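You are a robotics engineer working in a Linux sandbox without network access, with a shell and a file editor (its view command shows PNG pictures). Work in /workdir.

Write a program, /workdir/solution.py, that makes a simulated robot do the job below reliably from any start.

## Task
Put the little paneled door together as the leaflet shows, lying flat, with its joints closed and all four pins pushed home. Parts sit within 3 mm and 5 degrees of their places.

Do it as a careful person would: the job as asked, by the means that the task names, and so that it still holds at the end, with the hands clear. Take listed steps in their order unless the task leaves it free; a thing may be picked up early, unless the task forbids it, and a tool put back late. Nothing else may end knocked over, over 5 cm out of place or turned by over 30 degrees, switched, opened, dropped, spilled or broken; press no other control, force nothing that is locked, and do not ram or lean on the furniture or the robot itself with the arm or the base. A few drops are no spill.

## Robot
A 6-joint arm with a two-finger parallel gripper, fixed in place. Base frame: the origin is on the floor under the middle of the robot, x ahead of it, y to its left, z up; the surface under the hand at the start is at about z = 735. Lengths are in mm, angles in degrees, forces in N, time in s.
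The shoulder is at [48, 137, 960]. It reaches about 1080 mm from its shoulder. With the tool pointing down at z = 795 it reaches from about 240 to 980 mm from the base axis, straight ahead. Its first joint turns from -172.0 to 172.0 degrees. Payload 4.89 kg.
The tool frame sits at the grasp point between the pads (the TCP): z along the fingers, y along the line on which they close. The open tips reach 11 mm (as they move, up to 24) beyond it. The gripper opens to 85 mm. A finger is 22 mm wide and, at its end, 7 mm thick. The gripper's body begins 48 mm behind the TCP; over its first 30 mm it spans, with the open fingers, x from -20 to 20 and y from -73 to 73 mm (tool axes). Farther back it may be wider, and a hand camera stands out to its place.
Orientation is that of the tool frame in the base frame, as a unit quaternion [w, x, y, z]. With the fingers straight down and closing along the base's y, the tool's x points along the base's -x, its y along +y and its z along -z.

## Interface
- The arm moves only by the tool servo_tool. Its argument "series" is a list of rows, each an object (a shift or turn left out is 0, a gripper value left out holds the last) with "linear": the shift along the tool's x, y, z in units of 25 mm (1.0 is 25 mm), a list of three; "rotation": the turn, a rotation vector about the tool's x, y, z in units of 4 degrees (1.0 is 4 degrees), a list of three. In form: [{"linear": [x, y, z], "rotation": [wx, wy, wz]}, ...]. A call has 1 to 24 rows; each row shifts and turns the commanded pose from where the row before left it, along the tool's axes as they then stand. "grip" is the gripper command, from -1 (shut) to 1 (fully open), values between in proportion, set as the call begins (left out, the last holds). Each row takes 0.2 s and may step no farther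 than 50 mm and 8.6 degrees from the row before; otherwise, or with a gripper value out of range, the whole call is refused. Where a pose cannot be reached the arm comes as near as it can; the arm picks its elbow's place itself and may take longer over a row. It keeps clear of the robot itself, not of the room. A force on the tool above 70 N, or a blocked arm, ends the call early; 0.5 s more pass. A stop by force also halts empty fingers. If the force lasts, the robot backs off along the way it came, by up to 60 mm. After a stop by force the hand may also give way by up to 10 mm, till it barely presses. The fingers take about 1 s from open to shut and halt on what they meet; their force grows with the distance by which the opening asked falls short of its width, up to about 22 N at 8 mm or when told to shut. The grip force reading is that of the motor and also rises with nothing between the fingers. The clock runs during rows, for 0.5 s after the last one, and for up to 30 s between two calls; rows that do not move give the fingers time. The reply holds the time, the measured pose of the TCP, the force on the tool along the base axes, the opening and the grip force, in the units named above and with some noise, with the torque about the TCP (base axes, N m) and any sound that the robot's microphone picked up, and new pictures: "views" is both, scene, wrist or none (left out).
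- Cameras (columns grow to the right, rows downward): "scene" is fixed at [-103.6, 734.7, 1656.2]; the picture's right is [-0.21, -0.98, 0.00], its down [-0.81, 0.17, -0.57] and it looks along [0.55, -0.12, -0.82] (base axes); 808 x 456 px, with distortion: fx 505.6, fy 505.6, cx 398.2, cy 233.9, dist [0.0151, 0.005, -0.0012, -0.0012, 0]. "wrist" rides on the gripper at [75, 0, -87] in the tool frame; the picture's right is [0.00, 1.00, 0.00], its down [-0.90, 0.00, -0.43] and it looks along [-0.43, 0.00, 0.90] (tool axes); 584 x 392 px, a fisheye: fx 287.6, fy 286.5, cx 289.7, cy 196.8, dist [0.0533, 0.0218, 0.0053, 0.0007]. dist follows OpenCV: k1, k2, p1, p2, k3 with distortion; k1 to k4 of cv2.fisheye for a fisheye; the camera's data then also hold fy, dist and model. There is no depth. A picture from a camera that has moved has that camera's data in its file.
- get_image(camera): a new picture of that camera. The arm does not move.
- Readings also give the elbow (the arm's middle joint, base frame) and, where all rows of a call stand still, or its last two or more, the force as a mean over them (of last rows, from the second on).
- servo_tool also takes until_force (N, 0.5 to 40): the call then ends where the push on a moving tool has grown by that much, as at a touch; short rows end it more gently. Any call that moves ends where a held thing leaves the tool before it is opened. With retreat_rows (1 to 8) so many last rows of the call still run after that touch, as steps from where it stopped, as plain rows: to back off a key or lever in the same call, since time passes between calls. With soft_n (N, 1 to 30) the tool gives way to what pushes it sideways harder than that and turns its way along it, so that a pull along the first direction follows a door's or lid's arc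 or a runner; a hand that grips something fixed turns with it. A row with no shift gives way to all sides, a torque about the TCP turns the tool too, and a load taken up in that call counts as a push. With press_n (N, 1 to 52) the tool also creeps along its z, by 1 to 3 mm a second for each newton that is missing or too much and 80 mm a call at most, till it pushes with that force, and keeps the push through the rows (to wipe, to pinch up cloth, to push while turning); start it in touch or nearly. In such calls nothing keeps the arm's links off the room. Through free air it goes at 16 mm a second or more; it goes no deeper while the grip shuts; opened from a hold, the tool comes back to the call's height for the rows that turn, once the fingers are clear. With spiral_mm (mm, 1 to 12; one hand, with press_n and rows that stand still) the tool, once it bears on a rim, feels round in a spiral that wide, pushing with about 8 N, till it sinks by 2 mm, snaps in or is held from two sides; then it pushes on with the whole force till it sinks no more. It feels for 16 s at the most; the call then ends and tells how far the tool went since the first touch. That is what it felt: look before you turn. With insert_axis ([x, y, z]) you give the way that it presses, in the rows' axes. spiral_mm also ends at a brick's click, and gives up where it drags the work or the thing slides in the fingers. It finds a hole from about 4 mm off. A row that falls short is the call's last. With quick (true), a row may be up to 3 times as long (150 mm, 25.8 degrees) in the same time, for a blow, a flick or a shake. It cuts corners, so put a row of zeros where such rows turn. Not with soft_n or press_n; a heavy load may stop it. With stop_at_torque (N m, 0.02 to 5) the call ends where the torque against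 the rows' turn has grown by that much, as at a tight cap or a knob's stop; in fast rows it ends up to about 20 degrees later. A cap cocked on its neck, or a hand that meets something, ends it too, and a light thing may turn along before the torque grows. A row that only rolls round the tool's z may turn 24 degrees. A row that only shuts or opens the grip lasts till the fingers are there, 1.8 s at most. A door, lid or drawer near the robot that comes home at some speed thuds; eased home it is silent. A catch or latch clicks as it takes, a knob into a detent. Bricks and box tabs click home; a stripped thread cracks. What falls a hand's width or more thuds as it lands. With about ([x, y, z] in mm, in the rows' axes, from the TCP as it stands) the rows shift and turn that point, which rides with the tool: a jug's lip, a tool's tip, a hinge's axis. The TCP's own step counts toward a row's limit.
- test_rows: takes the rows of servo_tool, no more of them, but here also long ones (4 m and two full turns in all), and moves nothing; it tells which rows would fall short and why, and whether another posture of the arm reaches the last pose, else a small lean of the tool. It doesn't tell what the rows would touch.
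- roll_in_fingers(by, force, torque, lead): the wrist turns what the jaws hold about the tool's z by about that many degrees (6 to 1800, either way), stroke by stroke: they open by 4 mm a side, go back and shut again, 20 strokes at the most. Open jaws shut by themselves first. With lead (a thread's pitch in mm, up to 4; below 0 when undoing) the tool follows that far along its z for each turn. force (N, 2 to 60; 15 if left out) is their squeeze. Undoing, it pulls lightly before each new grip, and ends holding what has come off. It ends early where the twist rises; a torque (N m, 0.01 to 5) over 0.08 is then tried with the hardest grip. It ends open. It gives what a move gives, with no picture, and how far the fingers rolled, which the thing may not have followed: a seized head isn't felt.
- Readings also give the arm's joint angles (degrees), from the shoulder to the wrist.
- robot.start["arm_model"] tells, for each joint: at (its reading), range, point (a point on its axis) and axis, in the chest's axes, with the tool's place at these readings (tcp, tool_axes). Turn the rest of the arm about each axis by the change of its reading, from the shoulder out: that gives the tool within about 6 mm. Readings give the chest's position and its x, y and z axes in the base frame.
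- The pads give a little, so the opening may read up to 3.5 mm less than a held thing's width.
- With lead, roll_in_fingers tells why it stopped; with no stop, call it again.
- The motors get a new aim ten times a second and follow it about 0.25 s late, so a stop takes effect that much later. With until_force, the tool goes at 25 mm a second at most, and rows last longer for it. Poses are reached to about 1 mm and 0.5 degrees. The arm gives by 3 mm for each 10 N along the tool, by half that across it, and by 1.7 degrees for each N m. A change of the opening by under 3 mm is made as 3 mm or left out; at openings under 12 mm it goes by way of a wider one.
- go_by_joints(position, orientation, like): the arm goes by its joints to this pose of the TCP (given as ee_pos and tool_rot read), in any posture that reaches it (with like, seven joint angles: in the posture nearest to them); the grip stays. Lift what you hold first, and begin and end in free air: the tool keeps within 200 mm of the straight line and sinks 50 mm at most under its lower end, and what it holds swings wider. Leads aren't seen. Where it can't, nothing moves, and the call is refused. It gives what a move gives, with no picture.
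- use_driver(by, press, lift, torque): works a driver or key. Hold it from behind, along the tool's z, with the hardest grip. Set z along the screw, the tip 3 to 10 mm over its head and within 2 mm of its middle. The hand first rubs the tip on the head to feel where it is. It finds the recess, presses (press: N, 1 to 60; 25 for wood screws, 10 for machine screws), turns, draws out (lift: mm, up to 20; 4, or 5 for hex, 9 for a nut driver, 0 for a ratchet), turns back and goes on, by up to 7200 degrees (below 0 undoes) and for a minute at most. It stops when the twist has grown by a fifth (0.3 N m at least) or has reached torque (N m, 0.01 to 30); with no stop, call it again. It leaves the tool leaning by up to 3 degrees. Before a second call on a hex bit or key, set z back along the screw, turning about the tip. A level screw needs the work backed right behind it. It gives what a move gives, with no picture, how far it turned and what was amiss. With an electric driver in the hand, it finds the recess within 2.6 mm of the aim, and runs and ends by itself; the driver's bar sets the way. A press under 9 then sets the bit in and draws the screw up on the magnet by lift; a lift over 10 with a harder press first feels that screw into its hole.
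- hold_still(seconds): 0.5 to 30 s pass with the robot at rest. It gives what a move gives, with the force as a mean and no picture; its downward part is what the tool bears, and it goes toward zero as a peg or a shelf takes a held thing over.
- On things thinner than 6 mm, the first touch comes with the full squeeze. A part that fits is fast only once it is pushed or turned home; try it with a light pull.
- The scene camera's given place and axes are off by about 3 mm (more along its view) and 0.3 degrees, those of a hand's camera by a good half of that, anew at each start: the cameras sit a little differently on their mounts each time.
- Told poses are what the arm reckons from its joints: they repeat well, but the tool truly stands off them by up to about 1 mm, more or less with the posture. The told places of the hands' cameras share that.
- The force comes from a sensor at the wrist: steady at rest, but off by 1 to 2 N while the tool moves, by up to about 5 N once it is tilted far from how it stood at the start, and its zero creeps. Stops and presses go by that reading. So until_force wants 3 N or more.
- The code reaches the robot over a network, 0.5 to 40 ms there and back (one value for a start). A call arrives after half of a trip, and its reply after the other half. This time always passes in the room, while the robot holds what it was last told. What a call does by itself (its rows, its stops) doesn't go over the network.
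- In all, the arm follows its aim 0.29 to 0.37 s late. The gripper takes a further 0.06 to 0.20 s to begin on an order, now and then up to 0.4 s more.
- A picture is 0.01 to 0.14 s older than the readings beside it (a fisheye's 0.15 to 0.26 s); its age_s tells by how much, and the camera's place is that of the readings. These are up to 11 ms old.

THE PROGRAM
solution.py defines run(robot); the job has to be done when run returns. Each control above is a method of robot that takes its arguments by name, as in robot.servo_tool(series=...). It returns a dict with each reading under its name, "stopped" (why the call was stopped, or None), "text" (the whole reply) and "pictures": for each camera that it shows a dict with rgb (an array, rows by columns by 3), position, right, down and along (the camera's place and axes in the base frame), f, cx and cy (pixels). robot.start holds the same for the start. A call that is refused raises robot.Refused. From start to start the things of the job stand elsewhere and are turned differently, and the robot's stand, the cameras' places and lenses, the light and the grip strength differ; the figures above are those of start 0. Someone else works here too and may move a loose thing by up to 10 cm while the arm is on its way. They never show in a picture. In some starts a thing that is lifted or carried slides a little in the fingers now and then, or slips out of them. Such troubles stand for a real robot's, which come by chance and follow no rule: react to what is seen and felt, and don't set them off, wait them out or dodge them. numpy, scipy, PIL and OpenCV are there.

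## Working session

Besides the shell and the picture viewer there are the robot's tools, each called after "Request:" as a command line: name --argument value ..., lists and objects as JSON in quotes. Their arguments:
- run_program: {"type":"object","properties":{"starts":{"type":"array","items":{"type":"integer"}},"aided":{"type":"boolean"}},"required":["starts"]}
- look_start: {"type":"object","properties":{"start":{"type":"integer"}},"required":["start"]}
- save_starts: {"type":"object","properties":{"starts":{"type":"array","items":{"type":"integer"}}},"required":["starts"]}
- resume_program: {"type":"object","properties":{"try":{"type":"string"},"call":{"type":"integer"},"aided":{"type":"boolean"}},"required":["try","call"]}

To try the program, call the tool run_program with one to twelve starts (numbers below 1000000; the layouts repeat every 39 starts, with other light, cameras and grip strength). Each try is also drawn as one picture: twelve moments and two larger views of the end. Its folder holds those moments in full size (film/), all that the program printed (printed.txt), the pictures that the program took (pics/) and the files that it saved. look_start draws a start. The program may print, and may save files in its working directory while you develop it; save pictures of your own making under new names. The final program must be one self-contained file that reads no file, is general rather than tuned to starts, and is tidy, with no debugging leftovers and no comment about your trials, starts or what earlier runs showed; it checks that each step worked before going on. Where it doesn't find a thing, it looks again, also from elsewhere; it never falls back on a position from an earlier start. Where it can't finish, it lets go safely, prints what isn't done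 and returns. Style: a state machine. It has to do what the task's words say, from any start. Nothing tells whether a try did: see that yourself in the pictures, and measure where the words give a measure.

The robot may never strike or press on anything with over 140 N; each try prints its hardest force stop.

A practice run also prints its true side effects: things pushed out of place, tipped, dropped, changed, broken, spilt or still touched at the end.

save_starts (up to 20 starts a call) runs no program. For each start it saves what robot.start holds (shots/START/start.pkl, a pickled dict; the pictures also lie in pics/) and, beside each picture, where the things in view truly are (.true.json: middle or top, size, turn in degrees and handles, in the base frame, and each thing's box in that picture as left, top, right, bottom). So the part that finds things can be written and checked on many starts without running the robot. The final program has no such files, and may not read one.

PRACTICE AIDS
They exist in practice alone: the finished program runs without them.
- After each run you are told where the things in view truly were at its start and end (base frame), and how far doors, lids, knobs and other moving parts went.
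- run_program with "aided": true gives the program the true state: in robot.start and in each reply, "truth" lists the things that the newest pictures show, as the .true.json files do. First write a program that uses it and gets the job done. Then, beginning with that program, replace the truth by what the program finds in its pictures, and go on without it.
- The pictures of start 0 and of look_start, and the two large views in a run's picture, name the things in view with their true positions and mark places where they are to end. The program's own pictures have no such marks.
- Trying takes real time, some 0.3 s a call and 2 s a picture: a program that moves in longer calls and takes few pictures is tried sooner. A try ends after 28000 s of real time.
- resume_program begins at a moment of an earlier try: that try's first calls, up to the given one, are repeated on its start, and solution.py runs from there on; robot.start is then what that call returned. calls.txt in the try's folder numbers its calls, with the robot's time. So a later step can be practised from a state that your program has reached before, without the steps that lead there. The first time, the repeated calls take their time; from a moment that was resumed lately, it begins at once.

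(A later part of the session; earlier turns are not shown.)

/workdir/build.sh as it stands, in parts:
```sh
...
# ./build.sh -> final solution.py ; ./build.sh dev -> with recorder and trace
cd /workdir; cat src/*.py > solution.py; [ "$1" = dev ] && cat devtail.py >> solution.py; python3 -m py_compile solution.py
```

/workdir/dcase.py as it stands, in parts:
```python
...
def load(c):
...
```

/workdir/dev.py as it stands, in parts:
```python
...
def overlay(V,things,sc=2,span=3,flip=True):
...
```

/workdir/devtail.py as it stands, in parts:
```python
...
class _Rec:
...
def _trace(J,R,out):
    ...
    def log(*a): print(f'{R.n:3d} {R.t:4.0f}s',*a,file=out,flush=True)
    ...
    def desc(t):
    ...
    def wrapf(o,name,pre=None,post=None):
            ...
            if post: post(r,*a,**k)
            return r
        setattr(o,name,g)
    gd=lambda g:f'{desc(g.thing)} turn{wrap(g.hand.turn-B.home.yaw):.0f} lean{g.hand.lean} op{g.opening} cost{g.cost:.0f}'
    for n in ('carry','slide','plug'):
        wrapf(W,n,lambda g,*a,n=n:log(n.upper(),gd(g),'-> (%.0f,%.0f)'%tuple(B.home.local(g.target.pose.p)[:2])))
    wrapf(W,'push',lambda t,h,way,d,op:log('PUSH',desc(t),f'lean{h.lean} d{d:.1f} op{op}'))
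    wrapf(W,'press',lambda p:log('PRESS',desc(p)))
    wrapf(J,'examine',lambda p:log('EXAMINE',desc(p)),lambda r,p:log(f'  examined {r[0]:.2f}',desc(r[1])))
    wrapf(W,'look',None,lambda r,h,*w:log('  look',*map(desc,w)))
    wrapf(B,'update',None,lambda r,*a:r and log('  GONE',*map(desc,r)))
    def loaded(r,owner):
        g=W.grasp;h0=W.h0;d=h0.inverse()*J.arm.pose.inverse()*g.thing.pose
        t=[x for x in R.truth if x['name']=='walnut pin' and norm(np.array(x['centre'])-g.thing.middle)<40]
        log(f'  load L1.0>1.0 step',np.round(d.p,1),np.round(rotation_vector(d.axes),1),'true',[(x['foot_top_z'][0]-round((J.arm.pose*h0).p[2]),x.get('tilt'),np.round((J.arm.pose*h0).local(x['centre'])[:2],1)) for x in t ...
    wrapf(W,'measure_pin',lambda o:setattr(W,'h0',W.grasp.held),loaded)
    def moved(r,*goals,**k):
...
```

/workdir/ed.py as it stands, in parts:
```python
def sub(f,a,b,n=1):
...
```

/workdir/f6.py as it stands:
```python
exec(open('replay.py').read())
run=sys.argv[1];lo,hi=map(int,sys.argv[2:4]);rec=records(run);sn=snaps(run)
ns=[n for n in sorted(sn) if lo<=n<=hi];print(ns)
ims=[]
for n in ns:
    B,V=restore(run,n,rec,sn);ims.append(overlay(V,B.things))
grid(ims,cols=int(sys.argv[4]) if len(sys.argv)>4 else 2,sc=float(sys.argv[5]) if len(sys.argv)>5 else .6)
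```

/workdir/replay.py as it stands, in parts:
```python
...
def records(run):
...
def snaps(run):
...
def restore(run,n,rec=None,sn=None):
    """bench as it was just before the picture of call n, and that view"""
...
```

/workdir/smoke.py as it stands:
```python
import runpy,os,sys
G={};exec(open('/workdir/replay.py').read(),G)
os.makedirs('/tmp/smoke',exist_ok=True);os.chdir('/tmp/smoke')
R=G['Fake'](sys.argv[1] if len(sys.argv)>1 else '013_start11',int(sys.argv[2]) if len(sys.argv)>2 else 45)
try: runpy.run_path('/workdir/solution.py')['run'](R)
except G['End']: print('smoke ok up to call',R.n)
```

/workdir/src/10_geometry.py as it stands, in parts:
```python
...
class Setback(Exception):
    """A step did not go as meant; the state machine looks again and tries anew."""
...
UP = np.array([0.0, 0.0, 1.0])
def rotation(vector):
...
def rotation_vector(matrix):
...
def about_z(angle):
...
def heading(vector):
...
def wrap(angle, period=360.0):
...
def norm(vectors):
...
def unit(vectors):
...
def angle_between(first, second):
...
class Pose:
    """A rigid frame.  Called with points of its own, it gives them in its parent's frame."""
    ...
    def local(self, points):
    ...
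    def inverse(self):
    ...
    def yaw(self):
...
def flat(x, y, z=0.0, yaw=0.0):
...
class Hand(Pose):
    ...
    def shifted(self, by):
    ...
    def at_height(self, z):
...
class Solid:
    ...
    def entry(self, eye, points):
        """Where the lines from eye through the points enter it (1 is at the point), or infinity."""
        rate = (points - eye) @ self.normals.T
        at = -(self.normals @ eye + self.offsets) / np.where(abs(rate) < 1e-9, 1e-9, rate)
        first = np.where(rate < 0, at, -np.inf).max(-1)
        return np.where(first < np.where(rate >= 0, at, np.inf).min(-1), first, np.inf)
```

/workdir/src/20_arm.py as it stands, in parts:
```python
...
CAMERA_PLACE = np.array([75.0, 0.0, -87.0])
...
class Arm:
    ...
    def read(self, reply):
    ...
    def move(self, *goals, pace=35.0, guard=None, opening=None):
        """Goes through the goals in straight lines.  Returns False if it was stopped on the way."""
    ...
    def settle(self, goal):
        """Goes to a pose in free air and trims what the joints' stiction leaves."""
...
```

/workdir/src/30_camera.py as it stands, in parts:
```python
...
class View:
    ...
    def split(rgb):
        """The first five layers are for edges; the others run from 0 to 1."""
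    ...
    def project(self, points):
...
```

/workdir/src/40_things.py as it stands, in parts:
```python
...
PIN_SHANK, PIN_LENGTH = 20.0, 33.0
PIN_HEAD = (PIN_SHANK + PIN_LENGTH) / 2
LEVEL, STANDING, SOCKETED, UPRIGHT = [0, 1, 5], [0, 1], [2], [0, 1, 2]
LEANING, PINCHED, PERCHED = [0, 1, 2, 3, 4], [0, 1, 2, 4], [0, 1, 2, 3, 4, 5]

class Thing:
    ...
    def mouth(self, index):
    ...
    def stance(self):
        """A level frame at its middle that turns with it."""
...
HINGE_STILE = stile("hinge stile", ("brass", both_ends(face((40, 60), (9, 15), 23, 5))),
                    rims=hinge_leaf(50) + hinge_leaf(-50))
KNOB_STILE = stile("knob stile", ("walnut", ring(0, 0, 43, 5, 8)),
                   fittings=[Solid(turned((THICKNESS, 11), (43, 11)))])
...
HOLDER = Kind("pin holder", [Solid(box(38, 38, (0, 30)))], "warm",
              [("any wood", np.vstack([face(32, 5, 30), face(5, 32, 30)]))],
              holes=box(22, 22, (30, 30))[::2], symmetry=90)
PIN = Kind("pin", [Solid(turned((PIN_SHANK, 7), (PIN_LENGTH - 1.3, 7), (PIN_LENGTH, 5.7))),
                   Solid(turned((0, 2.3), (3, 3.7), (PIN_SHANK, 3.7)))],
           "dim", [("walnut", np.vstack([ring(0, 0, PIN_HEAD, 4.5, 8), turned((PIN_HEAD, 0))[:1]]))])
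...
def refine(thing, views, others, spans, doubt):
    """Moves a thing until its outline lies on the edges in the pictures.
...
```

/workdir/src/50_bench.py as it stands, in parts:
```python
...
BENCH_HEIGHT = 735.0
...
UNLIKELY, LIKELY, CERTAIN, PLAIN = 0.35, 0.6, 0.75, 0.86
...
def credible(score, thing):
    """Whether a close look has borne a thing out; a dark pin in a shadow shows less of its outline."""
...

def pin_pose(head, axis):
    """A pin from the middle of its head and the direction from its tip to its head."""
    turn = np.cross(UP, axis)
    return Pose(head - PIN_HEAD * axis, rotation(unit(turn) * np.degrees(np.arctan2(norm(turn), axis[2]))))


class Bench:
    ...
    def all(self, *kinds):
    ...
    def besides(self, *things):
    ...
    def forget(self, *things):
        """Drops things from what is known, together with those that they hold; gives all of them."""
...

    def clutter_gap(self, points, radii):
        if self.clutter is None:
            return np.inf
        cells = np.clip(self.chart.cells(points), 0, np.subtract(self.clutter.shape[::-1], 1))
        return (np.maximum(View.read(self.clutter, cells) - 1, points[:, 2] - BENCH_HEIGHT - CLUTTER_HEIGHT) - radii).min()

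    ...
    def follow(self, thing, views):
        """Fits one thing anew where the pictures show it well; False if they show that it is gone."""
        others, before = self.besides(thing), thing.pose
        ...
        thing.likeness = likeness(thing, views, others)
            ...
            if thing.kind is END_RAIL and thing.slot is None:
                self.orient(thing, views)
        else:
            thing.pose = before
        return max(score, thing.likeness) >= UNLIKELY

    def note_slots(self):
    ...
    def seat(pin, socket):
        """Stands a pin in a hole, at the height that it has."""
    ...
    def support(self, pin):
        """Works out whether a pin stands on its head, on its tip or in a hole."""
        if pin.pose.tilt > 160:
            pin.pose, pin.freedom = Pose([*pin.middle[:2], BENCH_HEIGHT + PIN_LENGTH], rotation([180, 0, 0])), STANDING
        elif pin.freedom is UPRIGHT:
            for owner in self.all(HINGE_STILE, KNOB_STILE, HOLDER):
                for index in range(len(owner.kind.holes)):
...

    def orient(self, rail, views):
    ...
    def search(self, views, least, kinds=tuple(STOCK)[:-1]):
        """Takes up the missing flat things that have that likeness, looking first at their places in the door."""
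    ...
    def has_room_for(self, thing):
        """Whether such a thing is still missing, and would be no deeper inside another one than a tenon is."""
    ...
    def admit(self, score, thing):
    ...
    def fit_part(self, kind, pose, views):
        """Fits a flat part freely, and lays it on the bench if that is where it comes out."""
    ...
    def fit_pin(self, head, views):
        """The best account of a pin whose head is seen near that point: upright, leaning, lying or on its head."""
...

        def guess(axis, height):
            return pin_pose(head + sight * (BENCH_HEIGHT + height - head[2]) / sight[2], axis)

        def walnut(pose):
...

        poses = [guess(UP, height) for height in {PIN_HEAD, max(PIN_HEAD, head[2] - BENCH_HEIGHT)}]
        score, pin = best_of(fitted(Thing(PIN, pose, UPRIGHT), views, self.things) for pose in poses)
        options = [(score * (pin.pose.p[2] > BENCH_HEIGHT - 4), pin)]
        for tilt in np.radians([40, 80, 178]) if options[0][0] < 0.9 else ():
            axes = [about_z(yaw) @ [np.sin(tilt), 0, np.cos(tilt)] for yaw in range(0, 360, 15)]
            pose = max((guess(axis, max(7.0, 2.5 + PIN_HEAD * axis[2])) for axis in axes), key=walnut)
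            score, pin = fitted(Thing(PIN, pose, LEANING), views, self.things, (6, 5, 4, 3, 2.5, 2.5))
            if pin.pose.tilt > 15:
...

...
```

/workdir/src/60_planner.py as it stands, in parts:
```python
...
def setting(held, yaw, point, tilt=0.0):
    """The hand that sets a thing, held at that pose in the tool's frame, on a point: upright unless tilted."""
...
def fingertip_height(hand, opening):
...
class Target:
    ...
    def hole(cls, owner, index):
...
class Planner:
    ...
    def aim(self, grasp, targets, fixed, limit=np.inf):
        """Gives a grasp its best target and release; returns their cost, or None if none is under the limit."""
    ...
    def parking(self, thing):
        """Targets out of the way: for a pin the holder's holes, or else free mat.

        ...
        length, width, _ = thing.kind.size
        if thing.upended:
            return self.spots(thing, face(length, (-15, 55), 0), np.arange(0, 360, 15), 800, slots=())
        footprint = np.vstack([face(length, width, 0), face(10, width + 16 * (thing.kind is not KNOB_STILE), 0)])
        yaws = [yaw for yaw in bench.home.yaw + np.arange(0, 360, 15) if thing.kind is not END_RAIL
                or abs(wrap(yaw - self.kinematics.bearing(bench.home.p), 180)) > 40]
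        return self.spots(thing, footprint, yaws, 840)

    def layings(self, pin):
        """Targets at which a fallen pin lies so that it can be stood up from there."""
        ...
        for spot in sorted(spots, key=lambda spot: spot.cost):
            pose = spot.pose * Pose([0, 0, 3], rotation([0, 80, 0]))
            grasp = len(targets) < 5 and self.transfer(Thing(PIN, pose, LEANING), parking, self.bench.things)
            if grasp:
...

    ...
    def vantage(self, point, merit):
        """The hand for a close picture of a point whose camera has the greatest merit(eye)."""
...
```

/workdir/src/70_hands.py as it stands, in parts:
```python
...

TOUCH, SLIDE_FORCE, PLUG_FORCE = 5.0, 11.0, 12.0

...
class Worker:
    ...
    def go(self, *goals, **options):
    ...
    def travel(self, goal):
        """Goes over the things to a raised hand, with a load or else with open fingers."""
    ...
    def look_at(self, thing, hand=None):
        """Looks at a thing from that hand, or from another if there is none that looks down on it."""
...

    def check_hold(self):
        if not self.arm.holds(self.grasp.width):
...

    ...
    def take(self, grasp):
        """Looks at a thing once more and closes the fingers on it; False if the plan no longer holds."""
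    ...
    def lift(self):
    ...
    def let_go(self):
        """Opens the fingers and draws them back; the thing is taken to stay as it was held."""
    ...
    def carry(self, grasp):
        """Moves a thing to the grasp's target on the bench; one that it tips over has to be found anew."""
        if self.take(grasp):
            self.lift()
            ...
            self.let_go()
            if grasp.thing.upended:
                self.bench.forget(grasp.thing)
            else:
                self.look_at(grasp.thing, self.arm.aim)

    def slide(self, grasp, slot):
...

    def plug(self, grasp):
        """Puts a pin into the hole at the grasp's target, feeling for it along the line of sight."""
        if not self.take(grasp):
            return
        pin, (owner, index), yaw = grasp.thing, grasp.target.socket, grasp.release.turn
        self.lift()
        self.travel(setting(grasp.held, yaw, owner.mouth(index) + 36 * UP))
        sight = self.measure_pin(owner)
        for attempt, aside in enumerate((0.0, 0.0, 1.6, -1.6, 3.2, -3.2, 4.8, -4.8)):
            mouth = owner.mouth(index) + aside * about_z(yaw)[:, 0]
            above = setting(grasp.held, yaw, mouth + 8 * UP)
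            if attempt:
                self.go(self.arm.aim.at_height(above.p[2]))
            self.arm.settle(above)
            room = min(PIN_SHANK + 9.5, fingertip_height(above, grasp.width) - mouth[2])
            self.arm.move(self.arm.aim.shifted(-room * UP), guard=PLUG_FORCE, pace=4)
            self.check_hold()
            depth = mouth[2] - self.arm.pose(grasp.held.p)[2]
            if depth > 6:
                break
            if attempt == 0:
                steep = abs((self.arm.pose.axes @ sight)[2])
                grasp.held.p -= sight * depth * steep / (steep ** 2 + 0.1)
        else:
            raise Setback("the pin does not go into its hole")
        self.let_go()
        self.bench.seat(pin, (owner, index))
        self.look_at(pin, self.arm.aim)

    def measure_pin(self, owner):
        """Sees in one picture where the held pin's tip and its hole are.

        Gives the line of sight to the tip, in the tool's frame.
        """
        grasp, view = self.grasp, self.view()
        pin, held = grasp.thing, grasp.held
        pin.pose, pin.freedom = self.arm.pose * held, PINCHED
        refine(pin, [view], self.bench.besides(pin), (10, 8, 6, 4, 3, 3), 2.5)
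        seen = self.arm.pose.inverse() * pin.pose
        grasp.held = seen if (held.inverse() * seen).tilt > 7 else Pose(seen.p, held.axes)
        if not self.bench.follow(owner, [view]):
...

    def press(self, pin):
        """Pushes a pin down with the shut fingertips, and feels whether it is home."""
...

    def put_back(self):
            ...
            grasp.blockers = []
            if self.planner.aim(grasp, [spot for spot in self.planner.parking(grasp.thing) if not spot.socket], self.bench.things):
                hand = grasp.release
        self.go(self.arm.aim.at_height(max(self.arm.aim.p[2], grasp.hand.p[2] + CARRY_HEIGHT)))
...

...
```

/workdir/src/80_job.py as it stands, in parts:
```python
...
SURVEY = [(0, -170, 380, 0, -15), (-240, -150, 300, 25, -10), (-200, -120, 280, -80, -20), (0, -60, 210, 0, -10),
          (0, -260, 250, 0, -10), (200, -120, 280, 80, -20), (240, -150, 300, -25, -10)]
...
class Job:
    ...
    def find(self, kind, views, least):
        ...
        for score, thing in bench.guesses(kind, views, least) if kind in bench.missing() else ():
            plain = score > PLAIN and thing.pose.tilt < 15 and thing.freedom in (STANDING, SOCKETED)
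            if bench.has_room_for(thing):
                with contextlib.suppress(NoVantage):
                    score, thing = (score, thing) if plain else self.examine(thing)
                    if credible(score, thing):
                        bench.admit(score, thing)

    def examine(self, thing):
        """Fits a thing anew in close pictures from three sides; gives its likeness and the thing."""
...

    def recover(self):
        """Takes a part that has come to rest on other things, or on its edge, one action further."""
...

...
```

```bash
cd /workdir; export OMP_NUM_THREADS=1 OPENBLAS_NUM_THREADS=1; cat dev.py | head -40; cat > g1.py <<'P'
# real tip (from the insertion) against prior and measured
exec(open('replay.py').read())
import re
rows=[]
for f in sorted(glob.glob('runs/0[12]*/trace.txt')):
    if f<'runs/018': continue
    run=f.split('/')[1];L=open(f).read().split('\n')
    try: rec=records(run);sn=snaps(run)
    except Exception as e: continue
    for i,l in enumerate(L):
        if ' PLUG ' not in l: continue
        t=int(re.search(r',t(\d+)\)',l)[1]);j=i+1;n=None;last=None;k=0
        while j<len(L) and not re.search(r' (PLUG|CARRY|PRESS|SLIDE|PUSH|SURVEY|EXAMINE|END|SETBACK)',L[j]):
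            if 'load' in L[j]: n=int(L[j].split()[0])
            elif n and 'move' in L[j]: last=int(L[j].split()[0]);k+=1
            elif 'look' in L[j] and not n: pre=int(L[j].split()[0]);look=re.search(r'z[-\d.]+,t\d+',L[j])
            j+=1
        if n and last and n in sn: rows.append((run,pre,n,last,k,t,look and look[0]))
pickle.dump(rows,open('plugs.pkl','wb'));print(len(rows))
def tool(rec,n,pad):
    rep=rec[n][2];w,x,y,z=rep['tool_rot'];return Pose(rep['ee_pos'],Rotation.from_quat([x,y,z,w]).as_matrix())*Pose([0,pad,0])
for run,pre,n,last,k,t,look in rows:
    if t<15: continue
    rec=records(run);sn=snaps(run)
    try: B,V=restore(run,n,rec,sn)
    except Exception as e: print(run,n,e);continue
    pin=B.held;held=V.tool.inverse()*pin.pose;pin.freedom=PINCHED
    refine(pin,[V],B.besides(pin),(10,8,6,4,3,3),2.5);seen=V.tool.inverse()*pin.pose
    T=tool(rec,last,sn[n][2]);own=min([(o,i) for o in B.all(HINGE_STILE,KNOB_STILE,HOLDER) for i in range(len(o.kind.holes))],key=lambda s:norm(s[0].mouth(s[1])-T(held.p)))
    B.follow(own[0],[V]);m=own[0].mouth(own[1]);out=about_z(heading(T.axes[:,1])-90)[:,0]
    print(run,n,'tries',k,look,'rel lean %.0f'%np.degrees(np.arctan2(T.axes[:,2]@out,-T.axes[2,2])),'real-prior %.1f real-seen %.1f'%((m-T(held.p))@out,(m-T(seen.p))@out),'depth %.1f'%(m-T(seen.p))[2],'held',np.round(held([0,0,PIN_HEAD]),1))
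P
python3 g1.py
```

```text
import pickle,glob,json,sys,time
for _f in sorted(glob.glob('/workdir/src/*.py')): exec(compile(open(_f).read(),_f,'exec'))
np.set_printoptions(linewidth=200,suppress=True,precision=2)
def survey(s):
    d=pickle.load(open(glob.glob(f'/workdir/runs/*_start{s}/survey.pkl')[0],'rb'))
    d['V']=[]
    for v in d['views']:
        V=View(v['pic'],Pose(v['p'],v['axes']),v['opening']);V.rgb=v['pic']['rgb'];d['V'].append(V)
    return d
STARTS=[0,6,8,9,10,12,17,22,23,32,34,37,43,69]
NAMES={'hinge stile':(HINGE_STILE,0),'knob stile':(KNOB_STILE,0),'drilled end rail':(END_RAIL,-90),'double-grooved rail':(MIDDLE_RAIL,-90),'raised panel':(PANEL,-90),'walnut pin':(PIN,0),'pin holder':(HOLDER,0)}
def true_things(truth):
    out=[]
    for t in truth:
        if t['name'] in NAMES and 'yaw' in t:
            k,a=NAMES[t['name']]
            th=Thing(k,flat(t['centre'][0],t['centre'][1],t['foot_top_z'][0],t['yaw']+a),[0,1] if k is PIN else LEVEL);th.tilt=t['tilt'];th.true=th.pose
            if not any(o.kind is k and norm(o.pose.p-th.pose.p)<5 for o in out): out.append(th)
    return out
def overlay(V,things,sc=2,span=3,flip=True):
    im=cv2.resize(V.rgb[...,::-1],None,fx=sc,fy=sc,interpolation=cv2.INTER_CUBIC)
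    for t in things:
        f=outline_fit(V,t,[o for o in things if o is not t],span)
        if f and len(f[0]):
            for p,o,ok in zip(V.project(f[0]),f[1],f[2]):
                col=(0,0,0) if not ok else (255,0,0) if o<-.7 else (0,0,255) if o>.7 else (0,255,0)
                cv2.circle(im,tuple(np.rint(((p+.5)*sc-.5)*16).astype(int)),14,col,-1,shift=4)
    return im[::-1,::-1] if flip else im
233
018_start2 180 tries 1 z6.9,t92 rel lean -60 real-prior 0.4 real-seen 0.3 depth 11.8 held [ 5.8 -0.  21.9]
018_start5 178 tries 4 z6.2,t88 rel lean 48 real-prior 0.5 real-seen 4.1 depth 9.6 held [-6.2 -0.  21.4]
020_start16 130 tries 6 z5.5,t89 rel lean 49 real-prior -2.3 real-seen 2.8 depth 9.5 held [-7.1 -0.  22.1]
020_start20 236 tries 1 z6.3,t89 rel lean 49 real-prior -1.6 real-seen -0.3 depth 12.6 held [-6.4 -0.  21.5]
020_start20 443 tries 1 z4.7,t89 rel lean 50 real-prior -1.8 real-seen 0.9 depth 12.1 held [-8.7  0.  23.5]
020_start24 183 tries 1 z5.6,t91 rel lean -59 real-prior 1.6 real-seen 0.2 depth 10.2 held [ 7.  -0.  22.7]
024_start2 657 tries 4 z6.1,t90 rel lean 50 real-prior -2.3 real-seen 0.1 depth 11.7 held [-7.2 -0.  22.2]
024_start2 738 tries 1 z6.1,t89 rel lean 49 real-prior 1.1 real-seen -0.3 depth 12.3 held [-6.2 -0.  21.4]
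024_start2 909 tries 1 z2.6,t82 rel lean -50 real-prior 1.9 real-seen -0.2 depth 10.6 held [ 6.3 -0.  22.3]
025_start2 133 tries 1 z5.9,t90 rel lean 50 real-prior 0.3 real-seen 0.2 depth 11.9 held [-7.2 -0.  22.2]
026_start33 377 tries 1 z6.0,t88 rel lean -56 real-prior -0.8 real-seen -0.0 depth 11.2 held [ 5.4  0.  21.7]
027_start41 194 tries 1 z5.8,t90 rel lean 50 real-prior 0.5 real-seen 0.8 depth 11.1 held [-6.8  0.  21.8]
027_start60 178 tries 1 z0.4,t36 rel lean 12 real-prior 1.0 real-seen -0.4 depth 21.2 held [ 7.4  0.  20.9]
028_start51 150 tries 1 z3.9,t82 rel lean 50 real-prior -0.2 real-seen -0.5 depth 7.6 held [-4.4 -0.  21.1]
028_start51 322 tries 4 z3.3,t84 rel lean 37 real-prior -1.6 real-seen -3.2 depth 7.8 held [-8.5 -0.  22.8]
028_start57 319 tries 8 z5.3,t88 rel lean 48 real-prior -1.4 real-seen 4.3 depth 11.4 held [-6.7  0.  21.8]
```

```bash
cd /workdir; export OMP_NUM_THREADS=1 OPENBLAS_NUM_THREADS=1; cat > g2.py <<'P'
exec(open('replay.py').read())
ims=[]
for a in sys.argv[1:]:
    run,n=a.split(':');n=int(n);B,V=restore(run,n);pin=B.held;pin.freedom=PINCHED
    c=V.project(pin.pose([0,0,16]));col=[]
    for k in range(2):
        sc=5;im=overlay(V,[pin],sc=sc,flip=False);x,y=np.rint(c*sc).astype(int)
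        col.append(im[y-230:y+230,x-110:x+110][::-1,::-1]);refine(pin,[V],B.besides(pin),(10,8,6,4,3,3),2.5)
    ims.append(np.vstack(col))
cv2.imwrite('v/a.png',(255*(np.hstack(ims)/255.)**.7).astype(np.uint8))
P
python3 g2.py 018_start5:178 020_start16:130 028_start57:319 028_start51:322 025_start2:133 024_start2:657 026_start33:377
```

```text
(no output)
```

View /workdir/v/a.png

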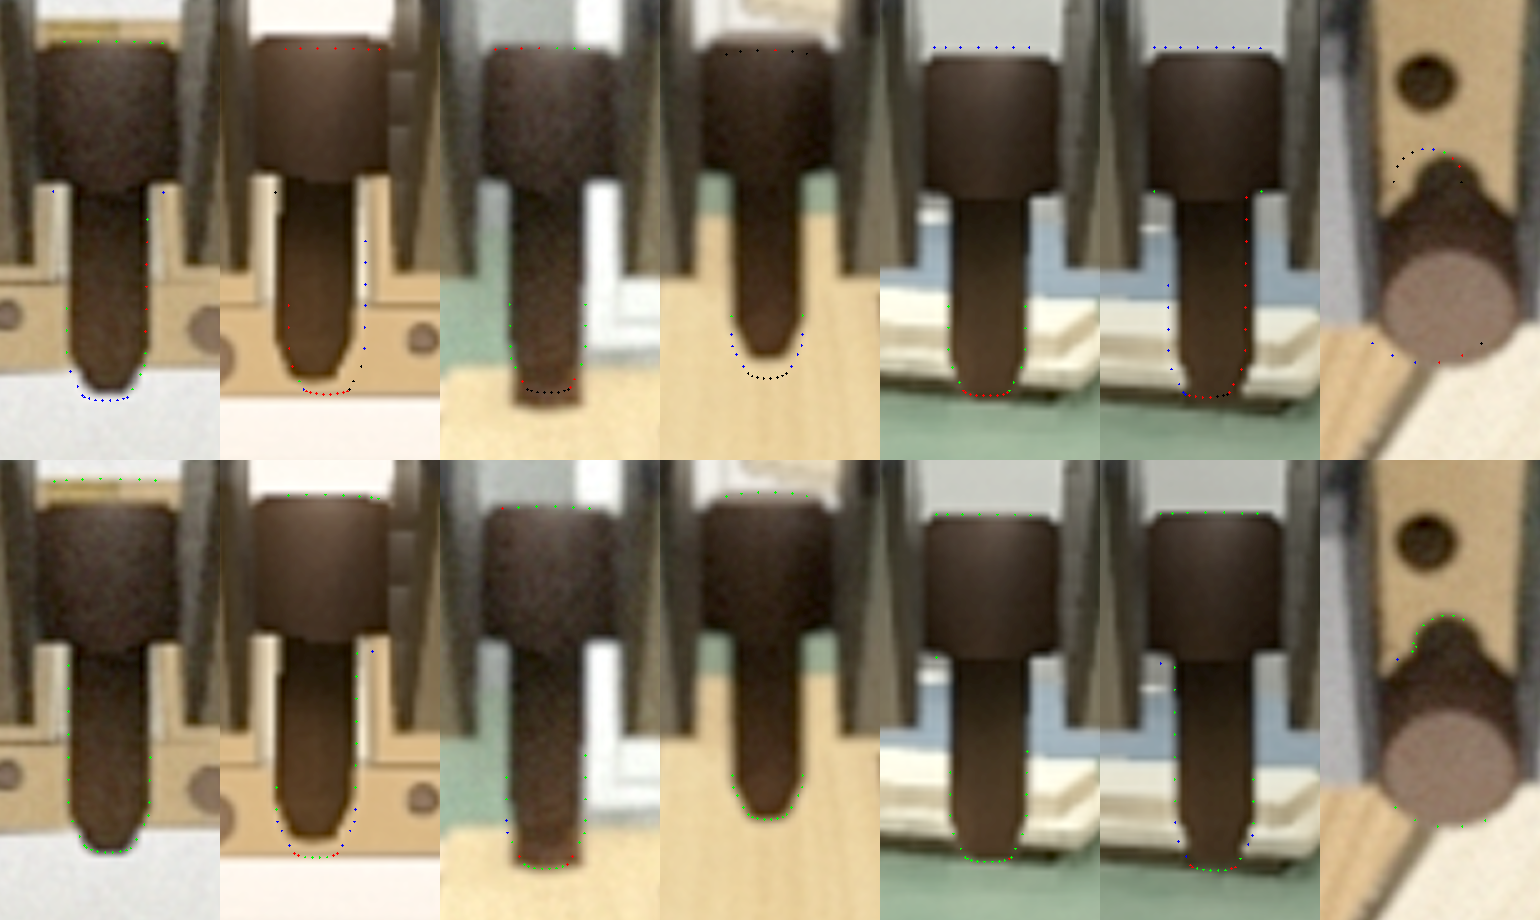

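```bash
cd /workdir; export OMP_NUM_THREADS=1 OPENBLAS_NUM_THREADS=1; cat > g3.py <<'P'
exec(open('replay.py').read())
rows=pickle.load(open('plugs.pkl','rb'));out=[]
def tool(rec,n,pad):
    rep=rec[n][2];w,x,y,z=rep['tool_rot'];return Pose(rep['ee_pos'],Rotation.from_quat([x,y,z,w]).as_matrix())*Pose([0,pad,0])
last_run=None
for run,pre,n,last,k,t,look in rows:
    if run!=last_run: rec=records(run);sn=snaps(run);last_run=run
    B,V=restore(run,n,rec,sn);pin=B.held
    if pin is None: continue
    held=V.tool.inverse()*pin.pose;pin.freedom=PINCHED
    T=tool(rec,last,sn[n][2]);res=[]
    for edge in ('dim','black'):
        PIN.edge=edge;pin.pose=V.tool*held
        refine(pin,[V],B.besides(pin),(10,8,6,4,3,3),2.5);seen=V.tool.inverse()*pin.pose
        s=unit(held.p-V.tool.local(V.frame.p));ac=np.cross([0,1,0],s);d=seen.p-held.p
        res+=[d@s,d@ac,d[1],rotation_vector(held.axes.T@seen.axes)[1]]
    PIN.edge='dim'
    out.append((run,n,t,np.degrees(np.arctan2(T.axes[:,2]@about_z(heading(T.axes[:,1])-90)[:,0],-T.axes[2,2])),*res))
pickle.dump(out,open('g3.pkl','wb'))
A=np.array([o[2:] for o in out])
for name,m in (('upright',A[:,0]<15),('lying',A[:,0]>15)):
    print(name,m.sum(),'median',np.median(A[m,2:],0),'\n   sd',A[m,2:].std(0))
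for o in out:
    if o[2]>15 or max(map(abs,o[4:7]+o[8:11]))>2.2 or abs(o[7])>4: print(o[0],o[1],o[2],np.round(o[3:],1))
P
python3 g3.py
```

```text
upright 217 median [ 0.38 -0.19  0.04 -1.44  0.33 -0.14  0.03 -1.34] 
   sd [0.45 0.56 0.37 0.75 0.48 0.6  0.37 1.01]
lying 16 median [-0.42 -0.06 -0.06 -0.91 -0.11 -0.42 -0.06  0.04] 
   sd [2.18 1.33 0.8  2.42 1.94 1.43 0.79 2.36]
018_start2 180 91 [-59.8   1.   -0.6   1.6   2.9   1.   -0.6   1.6   2.9]
018_start3 162 0 [ 0.  -1.2  0.4  0.1  4.5 -1.3  0.4  0.1  4.4]
018_start5 178 89 [48.3 -4.  -0.9 -0.2 -3.2  1.5 -0.6 -0.2  1.9]
020_start16 130 89 [49.4 -5.3  0.2  1.1 -3.5 -0.5 -1.3  1.1 -0.5]
020_start20 236 90 [49.5 -0.9  1.5 -0.1 -1.5  0.4  1.6 -0.1  0.1]
020_start20 443 90 [49.7 -2.3  1.9 -0.7 -2.  -4.3  2.6 -0.6 -2.9]
020_start24 183 91 [-58.5  -0.4  -1.3   0.7   3.5  -0.3  -1.3   0.7   3.4]
024_start2 657 91 [50.4 -2.2  1.2 -0.7 -1.8 -2.4  1.3 -0.7 -2. ]
024_start2 738 89 [49.4  1.5  0.5 -0.4  1.4  1.5  0.5 -0.4  1.2]
024_start2 909 82 [-50.5  -0.6  -2.    0.2  -6.   -0.6  -1.9   0.2  -5.9]
025_start2 133 91 [50.1  0.3  0.6 -0.1  0.8  0.1  0.7 -0.2  0.8]
026_start33 377 88 [-56.3   0.1   0.8  -2.1   0.8   0.1   0.8  -2.    0.7]
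027_start41 194 90 [50.  -0.5 -0.6 -0.2 -0.2 -0.4 -0.8 -0.2  0.3]
027_start60 178 36 [12.2  1.9 -0.3  0.1 -1.9  1.2 -0.3  0.1 -2.3]
028_start51 150 81 [50.  -0.3 -2.6  0.6 -0.3 -0.5 -2.6  0.6 -0.4]
028_start51 322 84 [36.5  0.8 -2.  -0.   0.1  0.9 -2.  -0.  -0. ]
028_start57 319 89 [48.5 -5.5  1.4  0.2 -3.4 -5.6  1.4  0.1 -3.4]
```

```bash
cd /workdir; export OMP_NUM_THREADS=1 OPENBLAS_NUM_THREADS=1; python3 - <<'P'
exec(open('ed.py').read())
sub('10','''        rate = (points - eye) @ self.normals.T
        at = -(self.normals @ eye + self.offsets) / np.where(abs(rate) < 1e-9, 1e-9, rate)
''','''        rate = (points - eye) @ self.normals.T
        rate[abs(rate) < 1e-9] = 1e-9
        at = -(self.normals @ eye + self.offsets) / rate
''')
sub('40','''PIN_HEAD = (PIN_SHANK + PIN_LENGTH) / 2
''','''PIN_HEAD = (PIN_SHANK + PIN_LENGTH) / 2
PIN_RESTS = ((90.0, 7.0), (79.0, 8.1))  # the tilts at which a pin can lie, with the height of its head's middle
''')
sub('50','''def pin_pose(head, axis):
    """A pin from the middle of its head and the direction from its tip to its head."""
    turn = np.cross(UP, axis)
    return Pose(head - PIN_HEAD * axis, rotation(unit(turn) * np.degrees(np.arctan2(norm(turn), axis[2]))))
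''','''def pin_pose(head, yaw, tilt):
    """A pin from the middle of its head, which is tilted from the upright towards yaw."""
    return Pose(head, rotation(tilt * about_z(yaw)[:, 1])) * flat(0, 0, -PIN_HEAD)
''')
sub('50','''    def clutter_gap(self''','''    def floor(self, point):
        """The height of the flat thing under a point, or of the bench."""
        foot = np.array([point[0], point[1], BENCH_HEIGHT])
        hits = [thing.entry(foot + 100 * UP, foot[None], thing.kind.solids)[0] for thing in self.besides(*self.all(PIN))]
        return BENCH_HEIGHT + 100 * (1 - min([1.0] + hits))

    def clutter_gap(self''')
sub('50','''                self.orient(thing, views)
        else:
            thing.pose = before''','''                self.orient(thing, views)
            if thing.freedom is LEANING:
                self.support(thing)
        else:
            thing.pose = before''')
sub('50','''        """Works out whether a pin stands on its head, on its tip or in a hole."""
        if pin.pose.tilt > 160:
            pin.pose, pin.freedom = Pose([*pin.middle[:2], BENCH_HEIGHT + PIN_LENGTH], rotation([180, 0, 0])), STANDING
        elif pin.freedom is UPRIGHT:
''','''        """Works out whether a pin lies, or stands on its head, on its tip or in a hole."""
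        (x, y, z), floor = pin.middle, self.floor(pin.middle)
        if pin.pose.tilt > 160:
            pin.pose, pin.freedom = Pose([x, y, floor + PIN_LENGTH], rotation([180, 0, 0])), STANDING
        elif pin.freedom is LEANING:
            for tilt, height in PIN_RESTS:
                if abs(pin.pose.tilt - tilt) < 5.5 and abs(z - floor - height) < 3:
                    pin.pose = pin_pose([x, y, floor + height], pin.stance.yaw, tilt)
        elif pin.freedom is UPRIGHT:
''')
sub('50','''        def guess(axis, height):
            return pin_pose(head + sight * (BENCH_HEIGHT + height - head[2]) / sight[2], axis)
''','''        def guess(z, yaw=0.0, tilt=0.0):
            return pin_pose(head + sight * (z - head[2]) / sight[2], yaw, tilt)
''')
sub('50','''        poses = [guess(UP, height) for height in {PIN_HEAD, max(PIN_HEAD, head[2] - BENCH_HEIGHT)}]
''','''        poses = [guess(z) for z in {BENCH_HEIGHT + PIN_HEAD, max(BENCH_HEIGHT + PIN_HEAD, head[2])}]
''')
sub('50','''        for tilt in np.radians([40, 80, 178]) if options[0][0] < 0.9 else ():
            axes = [about_z(yaw) @ [np.sin(tilt), 0, np.cos(tilt)] for yaw in range(0, 360, 15)]
            pose = max((guess(axis, max(7.0, 2.5 + PIN_HEAD * axis[2])) for axis in axes), key=walnut)
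''','''        ways = itertools.product({BENCH_HEIGHT, self.floor(head)}, ((40, 23.0), (84, 7.0), (178, 7.0)))
        for floor, (tilt, height) in ways if options[0][0] < 0.9 else ():
            pose = max((guess(floor + height, yaw, tilt) for yaw in range(0, 360, 15)), key=walnut)
''')
sub('60','''            pose = spot.pose * Pose([0, 0, 3], rotation([0, 80, 0]))
''','''            pose = spot.pose * Pose([0, 0, 7], rotation([0, 90, 0]))
''')
# worker
sub('70','''            if grasp.thing.upended:
                self.bench.forget(grasp.thing)
            else:
                self.look_at(grasp.thing, self.arm.aim)
''','''            if thing.upended:
                self.bench.forget(thing)
            elif thing.freedom is LEANING:
                self.bench.forget(thing)
                self.examine(thing)
            else:
                self.look_at(thing, self.arm.aim)
''')
sub('70','''        """Moves a thing to the grasp's target on the bench; one that it tips over has to be found anew."""
''','''        """Moves a thing to the grasp's target on the bench; one that may topple or roll has to be found anew."""
        thing = grasp.thing
''')
sub('70','''    def check_hold(self):''','''    def examine(self, guess):
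        """Fits a guessed thing anew in close pictures from three sides, and takes it up if they bear it out."""
        bench, middle, views, eyes = self.bench, guess.middle, [], []
        for _ in range(3):
            hand = self.planner.vantage(middle, lambda eye: min([1.0] + [norm(unit(eye) - other) for other in eyes])
                                        - norm(eye) / 400)
            self.travel(hand)
            views.append(self.view())
            eyes.append(unit(hand(CAMERA_PLACE) - middle))
        score, thing = bench.fit_pin(middle, views) if guess.kind is PIN else bench.fit_part(guess.kind, guess.pose, views)
        if credible(score, thing):
            bench.admit(score, thing)

    def check_hold(self):''')
s=open('src/80_job.py').read()
a=s.index('    def examine(self, thing):');b=s.index('    def recover(self):')
s=s[:a]+s[b:]
open('src/80_job.py','w').write(s)
sub('80','''            plain = score > PLAIN and thing.pose.tilt < 15 and thing.freedom in (STANDING, SOCKETED)
            if bench.has_room_for(thing):
                with contextlib.suppress(NoVantage):
                    score, thing = (score, thing) if plain else self.examine(thing)
                    if credible(score, thing):
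                        bench.admit(score, thing)
''','''            if score > PLAIN and thing.pose.tilt < 15 and thing.freedom in (STANDING, SOCKETED):
                bench.admit(score, thing)
            elif bench.has_room_for(thing):
                with contextlib.suppress(NoVantage):
                    self.worker.examine(thing)
''')
s=open('src/70_hands.py').read()
a=s.index('    def plug(self, grasp):');b=s.index('    def press(self, pin):')
s=s[:a]+'''    def plug(self, grasp):
        """Puts a pin into the hole at the grasp's target."""
        if not self.take(grasp):
            return
        pin, (owner, index) = grasp.thing, grasp.target.socket
        self.lift()
        self.travel(setting(grasp.held, grasp.release.turn, owner.mouth(index) + 36 * UP))
        sight = self.measure_pin(owner)
        depth = self.probe(owner.mouth(index))
        if depth < 6:
            down = -self.arm.pose.axes[2]
            way = sight if sight @ down > 0.5 else down
            grasp.held.p -= way * depth / (way @ down)
            self.feel_for_hole(owner.mouth(index))
        self.let_go()
        self.bench.seat(pin, (owner, index))
        self.look_at(pin, self.arm.aim)

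    def measure_pin(self, owner):
        """Sees in one picture where the held pin's tip and its hole are.

        Gives the line of sight to the tip, in the tool's frame; along it the picture tells little.
        """
        grasp, view = self.grasp, self.view()
        pin, held = grasp.thing, grasp.held
        pin.pose, pin.freedom = self.arm.pose * held, PINCHED
        refine(pin, [view], self.bench.besides(pin), (10, 8, 6, 4, 3, 3), 2.5)
        seen = self.arm.pose.inverse() * pin.pose
        sight = unit(seen.p - self.arm.pose.local(view.frame.p))
        grasp.held = seen if angle_between(held, seen) > 7 else Pose(seen.p + sight * (sight @ (held.p - seen.p)), held.axes)
        if not self.bench.follow(owner, [view]):
            raise Setback(f"the {owner.kind.name} is not where it was")
        return sight

    def probe(self, spot):
        """Lowers the held pin gently onto a spot of a part's top; gives how deep its tip went in."""
        grasp = self.grasp
        above = setting(grasp.held, grasp.release.turn, spot + 6 * UP)
        if self.arm.aim.p[2] < above.p[2]:
            self.go(self.arm.aim.at_height(above.p[2]))
        self.arm.settle(above)
        room = min(PIN_SHANK + 7.5, fingertip_height(above, grasp.width) - spot[2])
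        self.arm.move(self.arm.aim.shifted(-room * UP), guard=PLUG_FORCE, pace=1.5)
        self.check_hold()
        return spot[2] - self.arm.pose(grasp.held.p)[2]

    def feel_for_hole(self, mouth):
        """Probes before and behind a hole's mouth until the held pin sinks in."""
        for aside in (0.0, 2.2, -2.2, 4.4, -4.4, 6.6, -6.6):
            depth = self.probe(mouth + aside * about_z(self.arm.aim.turn)[:, 0])
            if depth > 5.5:
                return
            if depth > 2.5:
                raise Setback("the pin turns in the fingers")
        raise Setback("the pin does not go into its hole")

'''+s[b:]
open('src/70_hands.py','w').write(s)
sub('70','5.0, 11.0, 12.0','5.0, 11.0, 10.0')
sub('70','''            if self.planner.aim(grasp, [spot for spot in self.planner.parking(grasp.thing) if not spot.socket], self.bench.things):
''','''            spots = [spot for spot in self.planner.parking(grasp.thing) if not spot.socket]
            if self.planner.aim(grasp, spots, self.bench.things) is not None:
''')
s=open('devtail.py').read()
s=s.replace("wrapf(J,'examine',lambda p:log('EXAMINE',desc(p)),lambda r,p:log(f'  examined {r[0]:.2f}',desc(r[1])))","wrapf(W,'examine',lambda p:(log('EXAMINE',desc(p)),setattr(W,'known',list(B.things))),lambda r,p:log('  examined',*[desc(t) for t in B.things if t not in W.known]))")
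open('devtail.py','w').write(s)
P
grep -n "pin_pose" *.py src/*.py | grep -v solution; ./build.sh dev; python3 smoke.py 026_start28 30 | tail -3; cat mkdrop.sh droptail.py; sed -n '/sl:/p' /dev/null; grep -n "" runs/028_start48/trace.txt | awk -F: '$1>128 && $1<185' | cut -c1-150
```

```text
sim.py:21:            a=door.axes@([-.97,.17,.16] if p.tilt>60 else [0,-.656,.755]);p.pose=pin_pose(np.r_[p.pose.p[:2],735+2.5+26.5*a[2]]+10*a*[1,1,0],unit(a));p.freedom=LEANING
src/50_bench.py:99:def pin_pose(head, yaw, tilt):
src/50_bench.py:261:                    pin.pose = pin_pose([x, y, floor + height], pin.stance.yaw, tilt)
src/50_bench.py:361:            return pin_pose(head + sight * (z - head[2]) / sight[2], yaw, tilt)
smoke ok up to call 30
#!/bin/bash
cd /workdir; ./build.sh dev; echo "SEED,NFLAT,NPIN=$1,$2,$3" >> solution.py; cat droptail.py >> solution.py
def run(robot):
    R=_Rec(robot);J=Job(R);_trace(J,R,open('trace.txt','w'));W,B,P=J.worker,J.bench,J.planner
    J.PATIENCE=6;rng=np.random.default_rng(SEED+int(robot.start['ee_pos'][0]*10));left={'flat':NFLAT,'pin':NPIN};lift=W.lift;last=[None]
    def lifted():
        lift();g=W.grasp;a=g.thing;key='pin' if a.kind is PIN else 'flat'
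        if not left[key] or a is last[0] or a.freedom not in (LEVEL,STANDING,SOCKETED) or rng.random()<.3: return
        for k in range(60):
            under=[t for t in B.besides(a) if norm(t.pose.p[:2])<850 and t.kind is not BATTEN and (t.kind is not PIN or key=='flat')]
            b=under[rng.integers(len(under))];d=b.kind.size[:2]+(12 if a.kind is PIN else 15);p=b.pose([*rng.uniform(-d,d),0])
            if not -250<B.home.local(p)[1]<-10: continue
            h=J.arm.aim;h=Hand([p[0],p[1],h.p[2]],h.turn+rng.uniform(-40,40),h.lean)
            if J.arm.kinematics.reaches(h) and min(P.gaps([h],60,None,[a],g.held(a.kind.bulk)).values())>3: break
        else: return
        W.travel(h);J.arm.grip(85);left[key]-=1;J.log('DROP',a.kind.name,'on',b.kind.name,np.round(B.home.local(p)[:2]));W.check_hold()
    W.lift=lifted
    J.run();J.log('END')
129:220  416s SLIDE panel(-45.0,-196.7,-89.6d) L1.00 turn90 lean0 op80 cost5 -> (-45,-140)
130:222  418s   look panel(-44.7,-196.5,-89.7d) L1.00
131:224  422s     move ok miss [-0.3  0.5  0.4] F [ 1. -0.  1.] op80.5
132:225  424s     grip 60.1 40N
133:226  424s     move ok miss [0.1 0.  0.6] F [ 1. -0.  1.] op60.1
134:227  427s     move ok miss [ 0.4 -0.   0.8] F [-0. -1.  3.] op60.1
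135:231  432s   look panel(-44.3,-140.7,-90.0d) L1.00
136:231  432s PUSH panel(-44.3,-140.7,-90.0d) L1.00 lean8 d76.4 op19.999999999999993
137:234  436s     move ok miss [0.1 0.7 0. ] F [ 1. -0.  0.] op19.5
138:235  440s     move ok miss [0.1 0.5 0. ] F [ 1. -1.  1.] op19.5
139:239  445s   look panel(-44.7,-63.8,-89.7d) L1.00 SET
140:239  445s CARRY knob stile(247.1,-51.8,120.0d) L- turn75 lean0 op42 cost0 -> (-0,-172)
141:241  449s   look knob stile(247.2,-51.9,120.1d) L1.00
142:243  453s     move ok miss [ 0.1  0.7 -0.9] F [ 0. -0.  0.] op41.9
143:244  454s     grip 20.8 42N
144:247  464s     move STOP stopped in row 8: the force on the tool  miss [ 0.  -0.2  2. ] F [ 1. -0.  0.] op21.1
145:251  468s   look knob stile(2.4,-172.3,-179.9d) L1.00
146:251  468s SLIDE knob stile(2.4,-172.3,-179.9d) L1.00 turn90 lean0 op42 cost0 -> (-0,-129)
147:253  472s   look knob stile(2.5,-172.3,-179.9d) L1.00
148:255  476s     move ok miss [ 0.2 -0.   0.5] F [ 0. -0.  1.] op41.9
149:256  478s     grip 21.4 41N
150:257  478s     move ok miss [0.7 0.5 0.6] F [ 2. -0.  3.] op21.4
151:258  481s     move STOP stopped in row 8: the force on the tool  miss [-0.7 -4.   0.5] F [ 1. -3.  0.] op21.4
152:262  486s   look knob stile(-0.2,-129.3,-179.8d) L0.99 SET
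153:262  486s SETBACK the end rail cannot be reached to push it in @ ['<lambda>', 'fit_parts', 'advance', 'push_home']
154:276  513s SURVEY mount [-0.17 -1.94 -0.04  0.13  0.24 -0.01] pads -0.52
155:276  513s       batten(0.0,32.7,0.0d) L0.95 
156:276  513s       hinge stile(-0.6,1.1,0.0d) L0.99 SET 
157:276  513s       knob stile(-0.3,-129.7,-179.9d) L0.99 SET 
158:276  513s       pin holder(-214.8,-226.1,0.4d) L0.99 
159:276  513s       end rail(89.7,-64.9,90.1d) L1.00 g2.7
160:276  513s       end rail(-90.6,-64.0,-90.0d) L1.00 SET g2.0
161:276  513s       panel(-45.6,-64.0,90.0d) L1.00 SET 
162:276  513s       panel(44.4,-63.9,90.0d) L1.00 SET 
163:276  513s       pin(84.5,-306.2,z0.0,t0) L1.00 
164:276  513s       pin(-284.6,-274.3,z0.0,t0) L0.99 
165:276  513s       pin(-90.6,-4.0,z1.6,t0) L0.96 SET 
166:276  513s       pin(89.4,-3.9,z1.7,t0) L1.00 SET 
167:276  513s       middle rail(-0.6,-63.9,90.0d) L1.00 SET 
168:276  513s SETBACK the end rail cannot be reached to push it in @ ['<lambda>', 'fit_parts', 'advance', 'push_home']
169:290  543s SURVEY mount [-0.17 -1.94 -0.04  0.13  0.24 -0.01] pads -0.52
170:290  543s       batten(0.0,32.7,0.0d) L0.95 
171:290  543s       hinge stile(-0.8,0.8,0.0d) L0.99 SET 
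172:290  543s       knob stile(-0.2,-129.8,-179.9d) L0.97 SET 
173:290  543s       pin holder(-214.9,-226.1,0.3d) L0.94 
174:290  543s       end rail(89.5,-64.7,90.5d) L0.93 SET g3.2
175:290  543s       end rail(-90.7,-64.2,-90.0d) L1.00 SET g2.0
176:290  543s       panel(-45.7,-64.2,90.0d) L1.00 SET 
177:290  543s       panel(44.3,-64.1,90.0d) L1.00 SET 
178:290  543s       pin(84.4,-306.2,z0.0,t0) L1.00 
179:290  543s       pin(-284.7,-274.4,z0.0,t0) L1.00 
180:290  543s       pin(-90.7,-4.2,z1.7,t0) L1.00 SET 
181:290  543s       pin(89.3,-4.1,z1.8,t0) L1.00 SET 
182:290  543s       middle rail(-0.7,-64.2,90.0d) L1.00 SET 
183:290  543s PLUG pin(-284.7,-274.4,z0.0,t0) L1.00 turn142 lean0 op34 cost0 -> (-90,-125)
184:292  553s   look pin(-284.8,-274.3,z0.0,t0) L1.00
```

```bash
cd /workdir; export OMP_NUM_THREADS=1 OPENBLAS_NUM_THREADS=1; cat > g4.py <<'P'
exec(open('replay.py').read())
run=sys.argv[1];rec=records(run);sn=snaps(run)
for n in sorted(sn):
    if int(sys.argv[2])<=n<=int(sys.argv[3]):
        ts=sn[n][3];H=[Pose(t[1],t[2]) for t in ts if t[0]=='hinge stile'][0]
        print(n,*[f"{t[0][:3]}{np.round(H.local(t[1])[:2],1)}{wrap(Pose(t[1],t[2]).yaw-H.yaw,90):.1f}{'' if t[4] is None else 'S'}" for t in ts if 'rail' in t[0] or 'knob' in t[0]])
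P
python3 g4.py 028_start48 200 266; python3 f6.py 028_start48 253 262 2 .7
```

```text
200 kno[248.3 -52.6]30.1 end[ 90.8 -65.9]0.4S end[-88.7 -65.8]0.4S mid[  1.  -65.4]0.1S
208 kno[248.2 -52.9]29.7 end[ 90.5 -66.2]0.3S end[-88.7 -65.8]0.3S mid[  0.9 -65.5]-0.0S
210 kno[247.5 -53.6]29.7 end[ 89.5 -65.8]0.4S end[-89.1 -65.2]0.2S mid[  0.7 -65.1]-0.2S
220 kno[247.5 -53.6]29.7 end[ 89.5 -65.8]0.4S end[-89.1 -65.2]0.2S mid[  0.7 -65.1]-0.2S
222 kno[247.6 -53.8]29.8 end[ 89.6 -66.2]0.5S end[-88.9 -66.2]0.1S mid[ -0.1 -65.7]-0.1S
231 kno[247.6 -53.8]29.8 end[ 89.6 -66.2]0.5S end[-88.5 -66.6]0.1S mid[ -0.1 -65.8]0.0S
239 kno[247.6 -53.8]29.7 end[ 89.6 -65.9]0.4S end[-88.8 -66. ]-0.3S mid[ -0.1 -65.6]0.1S
241 kno[247.5 -53.3]29.9 end[ 89.6 -65.9]0.6S end[-88.7 -65.8]0.1S mid[ -0.1 -65.6]0.3S
251 kno[   0.2 -173.4]-0.2 end[ 90.5 -65.9]0.8S end[-88.4 -65.9]0.0S mid[  0.3 -65.5]0.4S
253 kno[   2.7 -173.2]-0.1 end[ 90.  -66.5]0.7S end[-88.3 -66.1]-0.1S mid[  0.2 -66. ]0.3S
262 kno[  -0.8 -130.7]0.2 end[ 89.6 -67.2]0.6S end[-88.6 -66.2]-0.2S mid[ -0.  -66.5]0.2S
264 kno[  -0.3 -130.9]-0.1S end[ 89.  -67.8]0.4 end[-89.  -66.6]-0.3S mid[ -0.2 -67. ]0.1S
266 kno[  -0.3 -130.9]-0.1S end[ 89.  -67.8]0.4 end[-89.  -66.6]-0.3S mid[ -0.2 -67. ]0.1S
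[253, 262]
```

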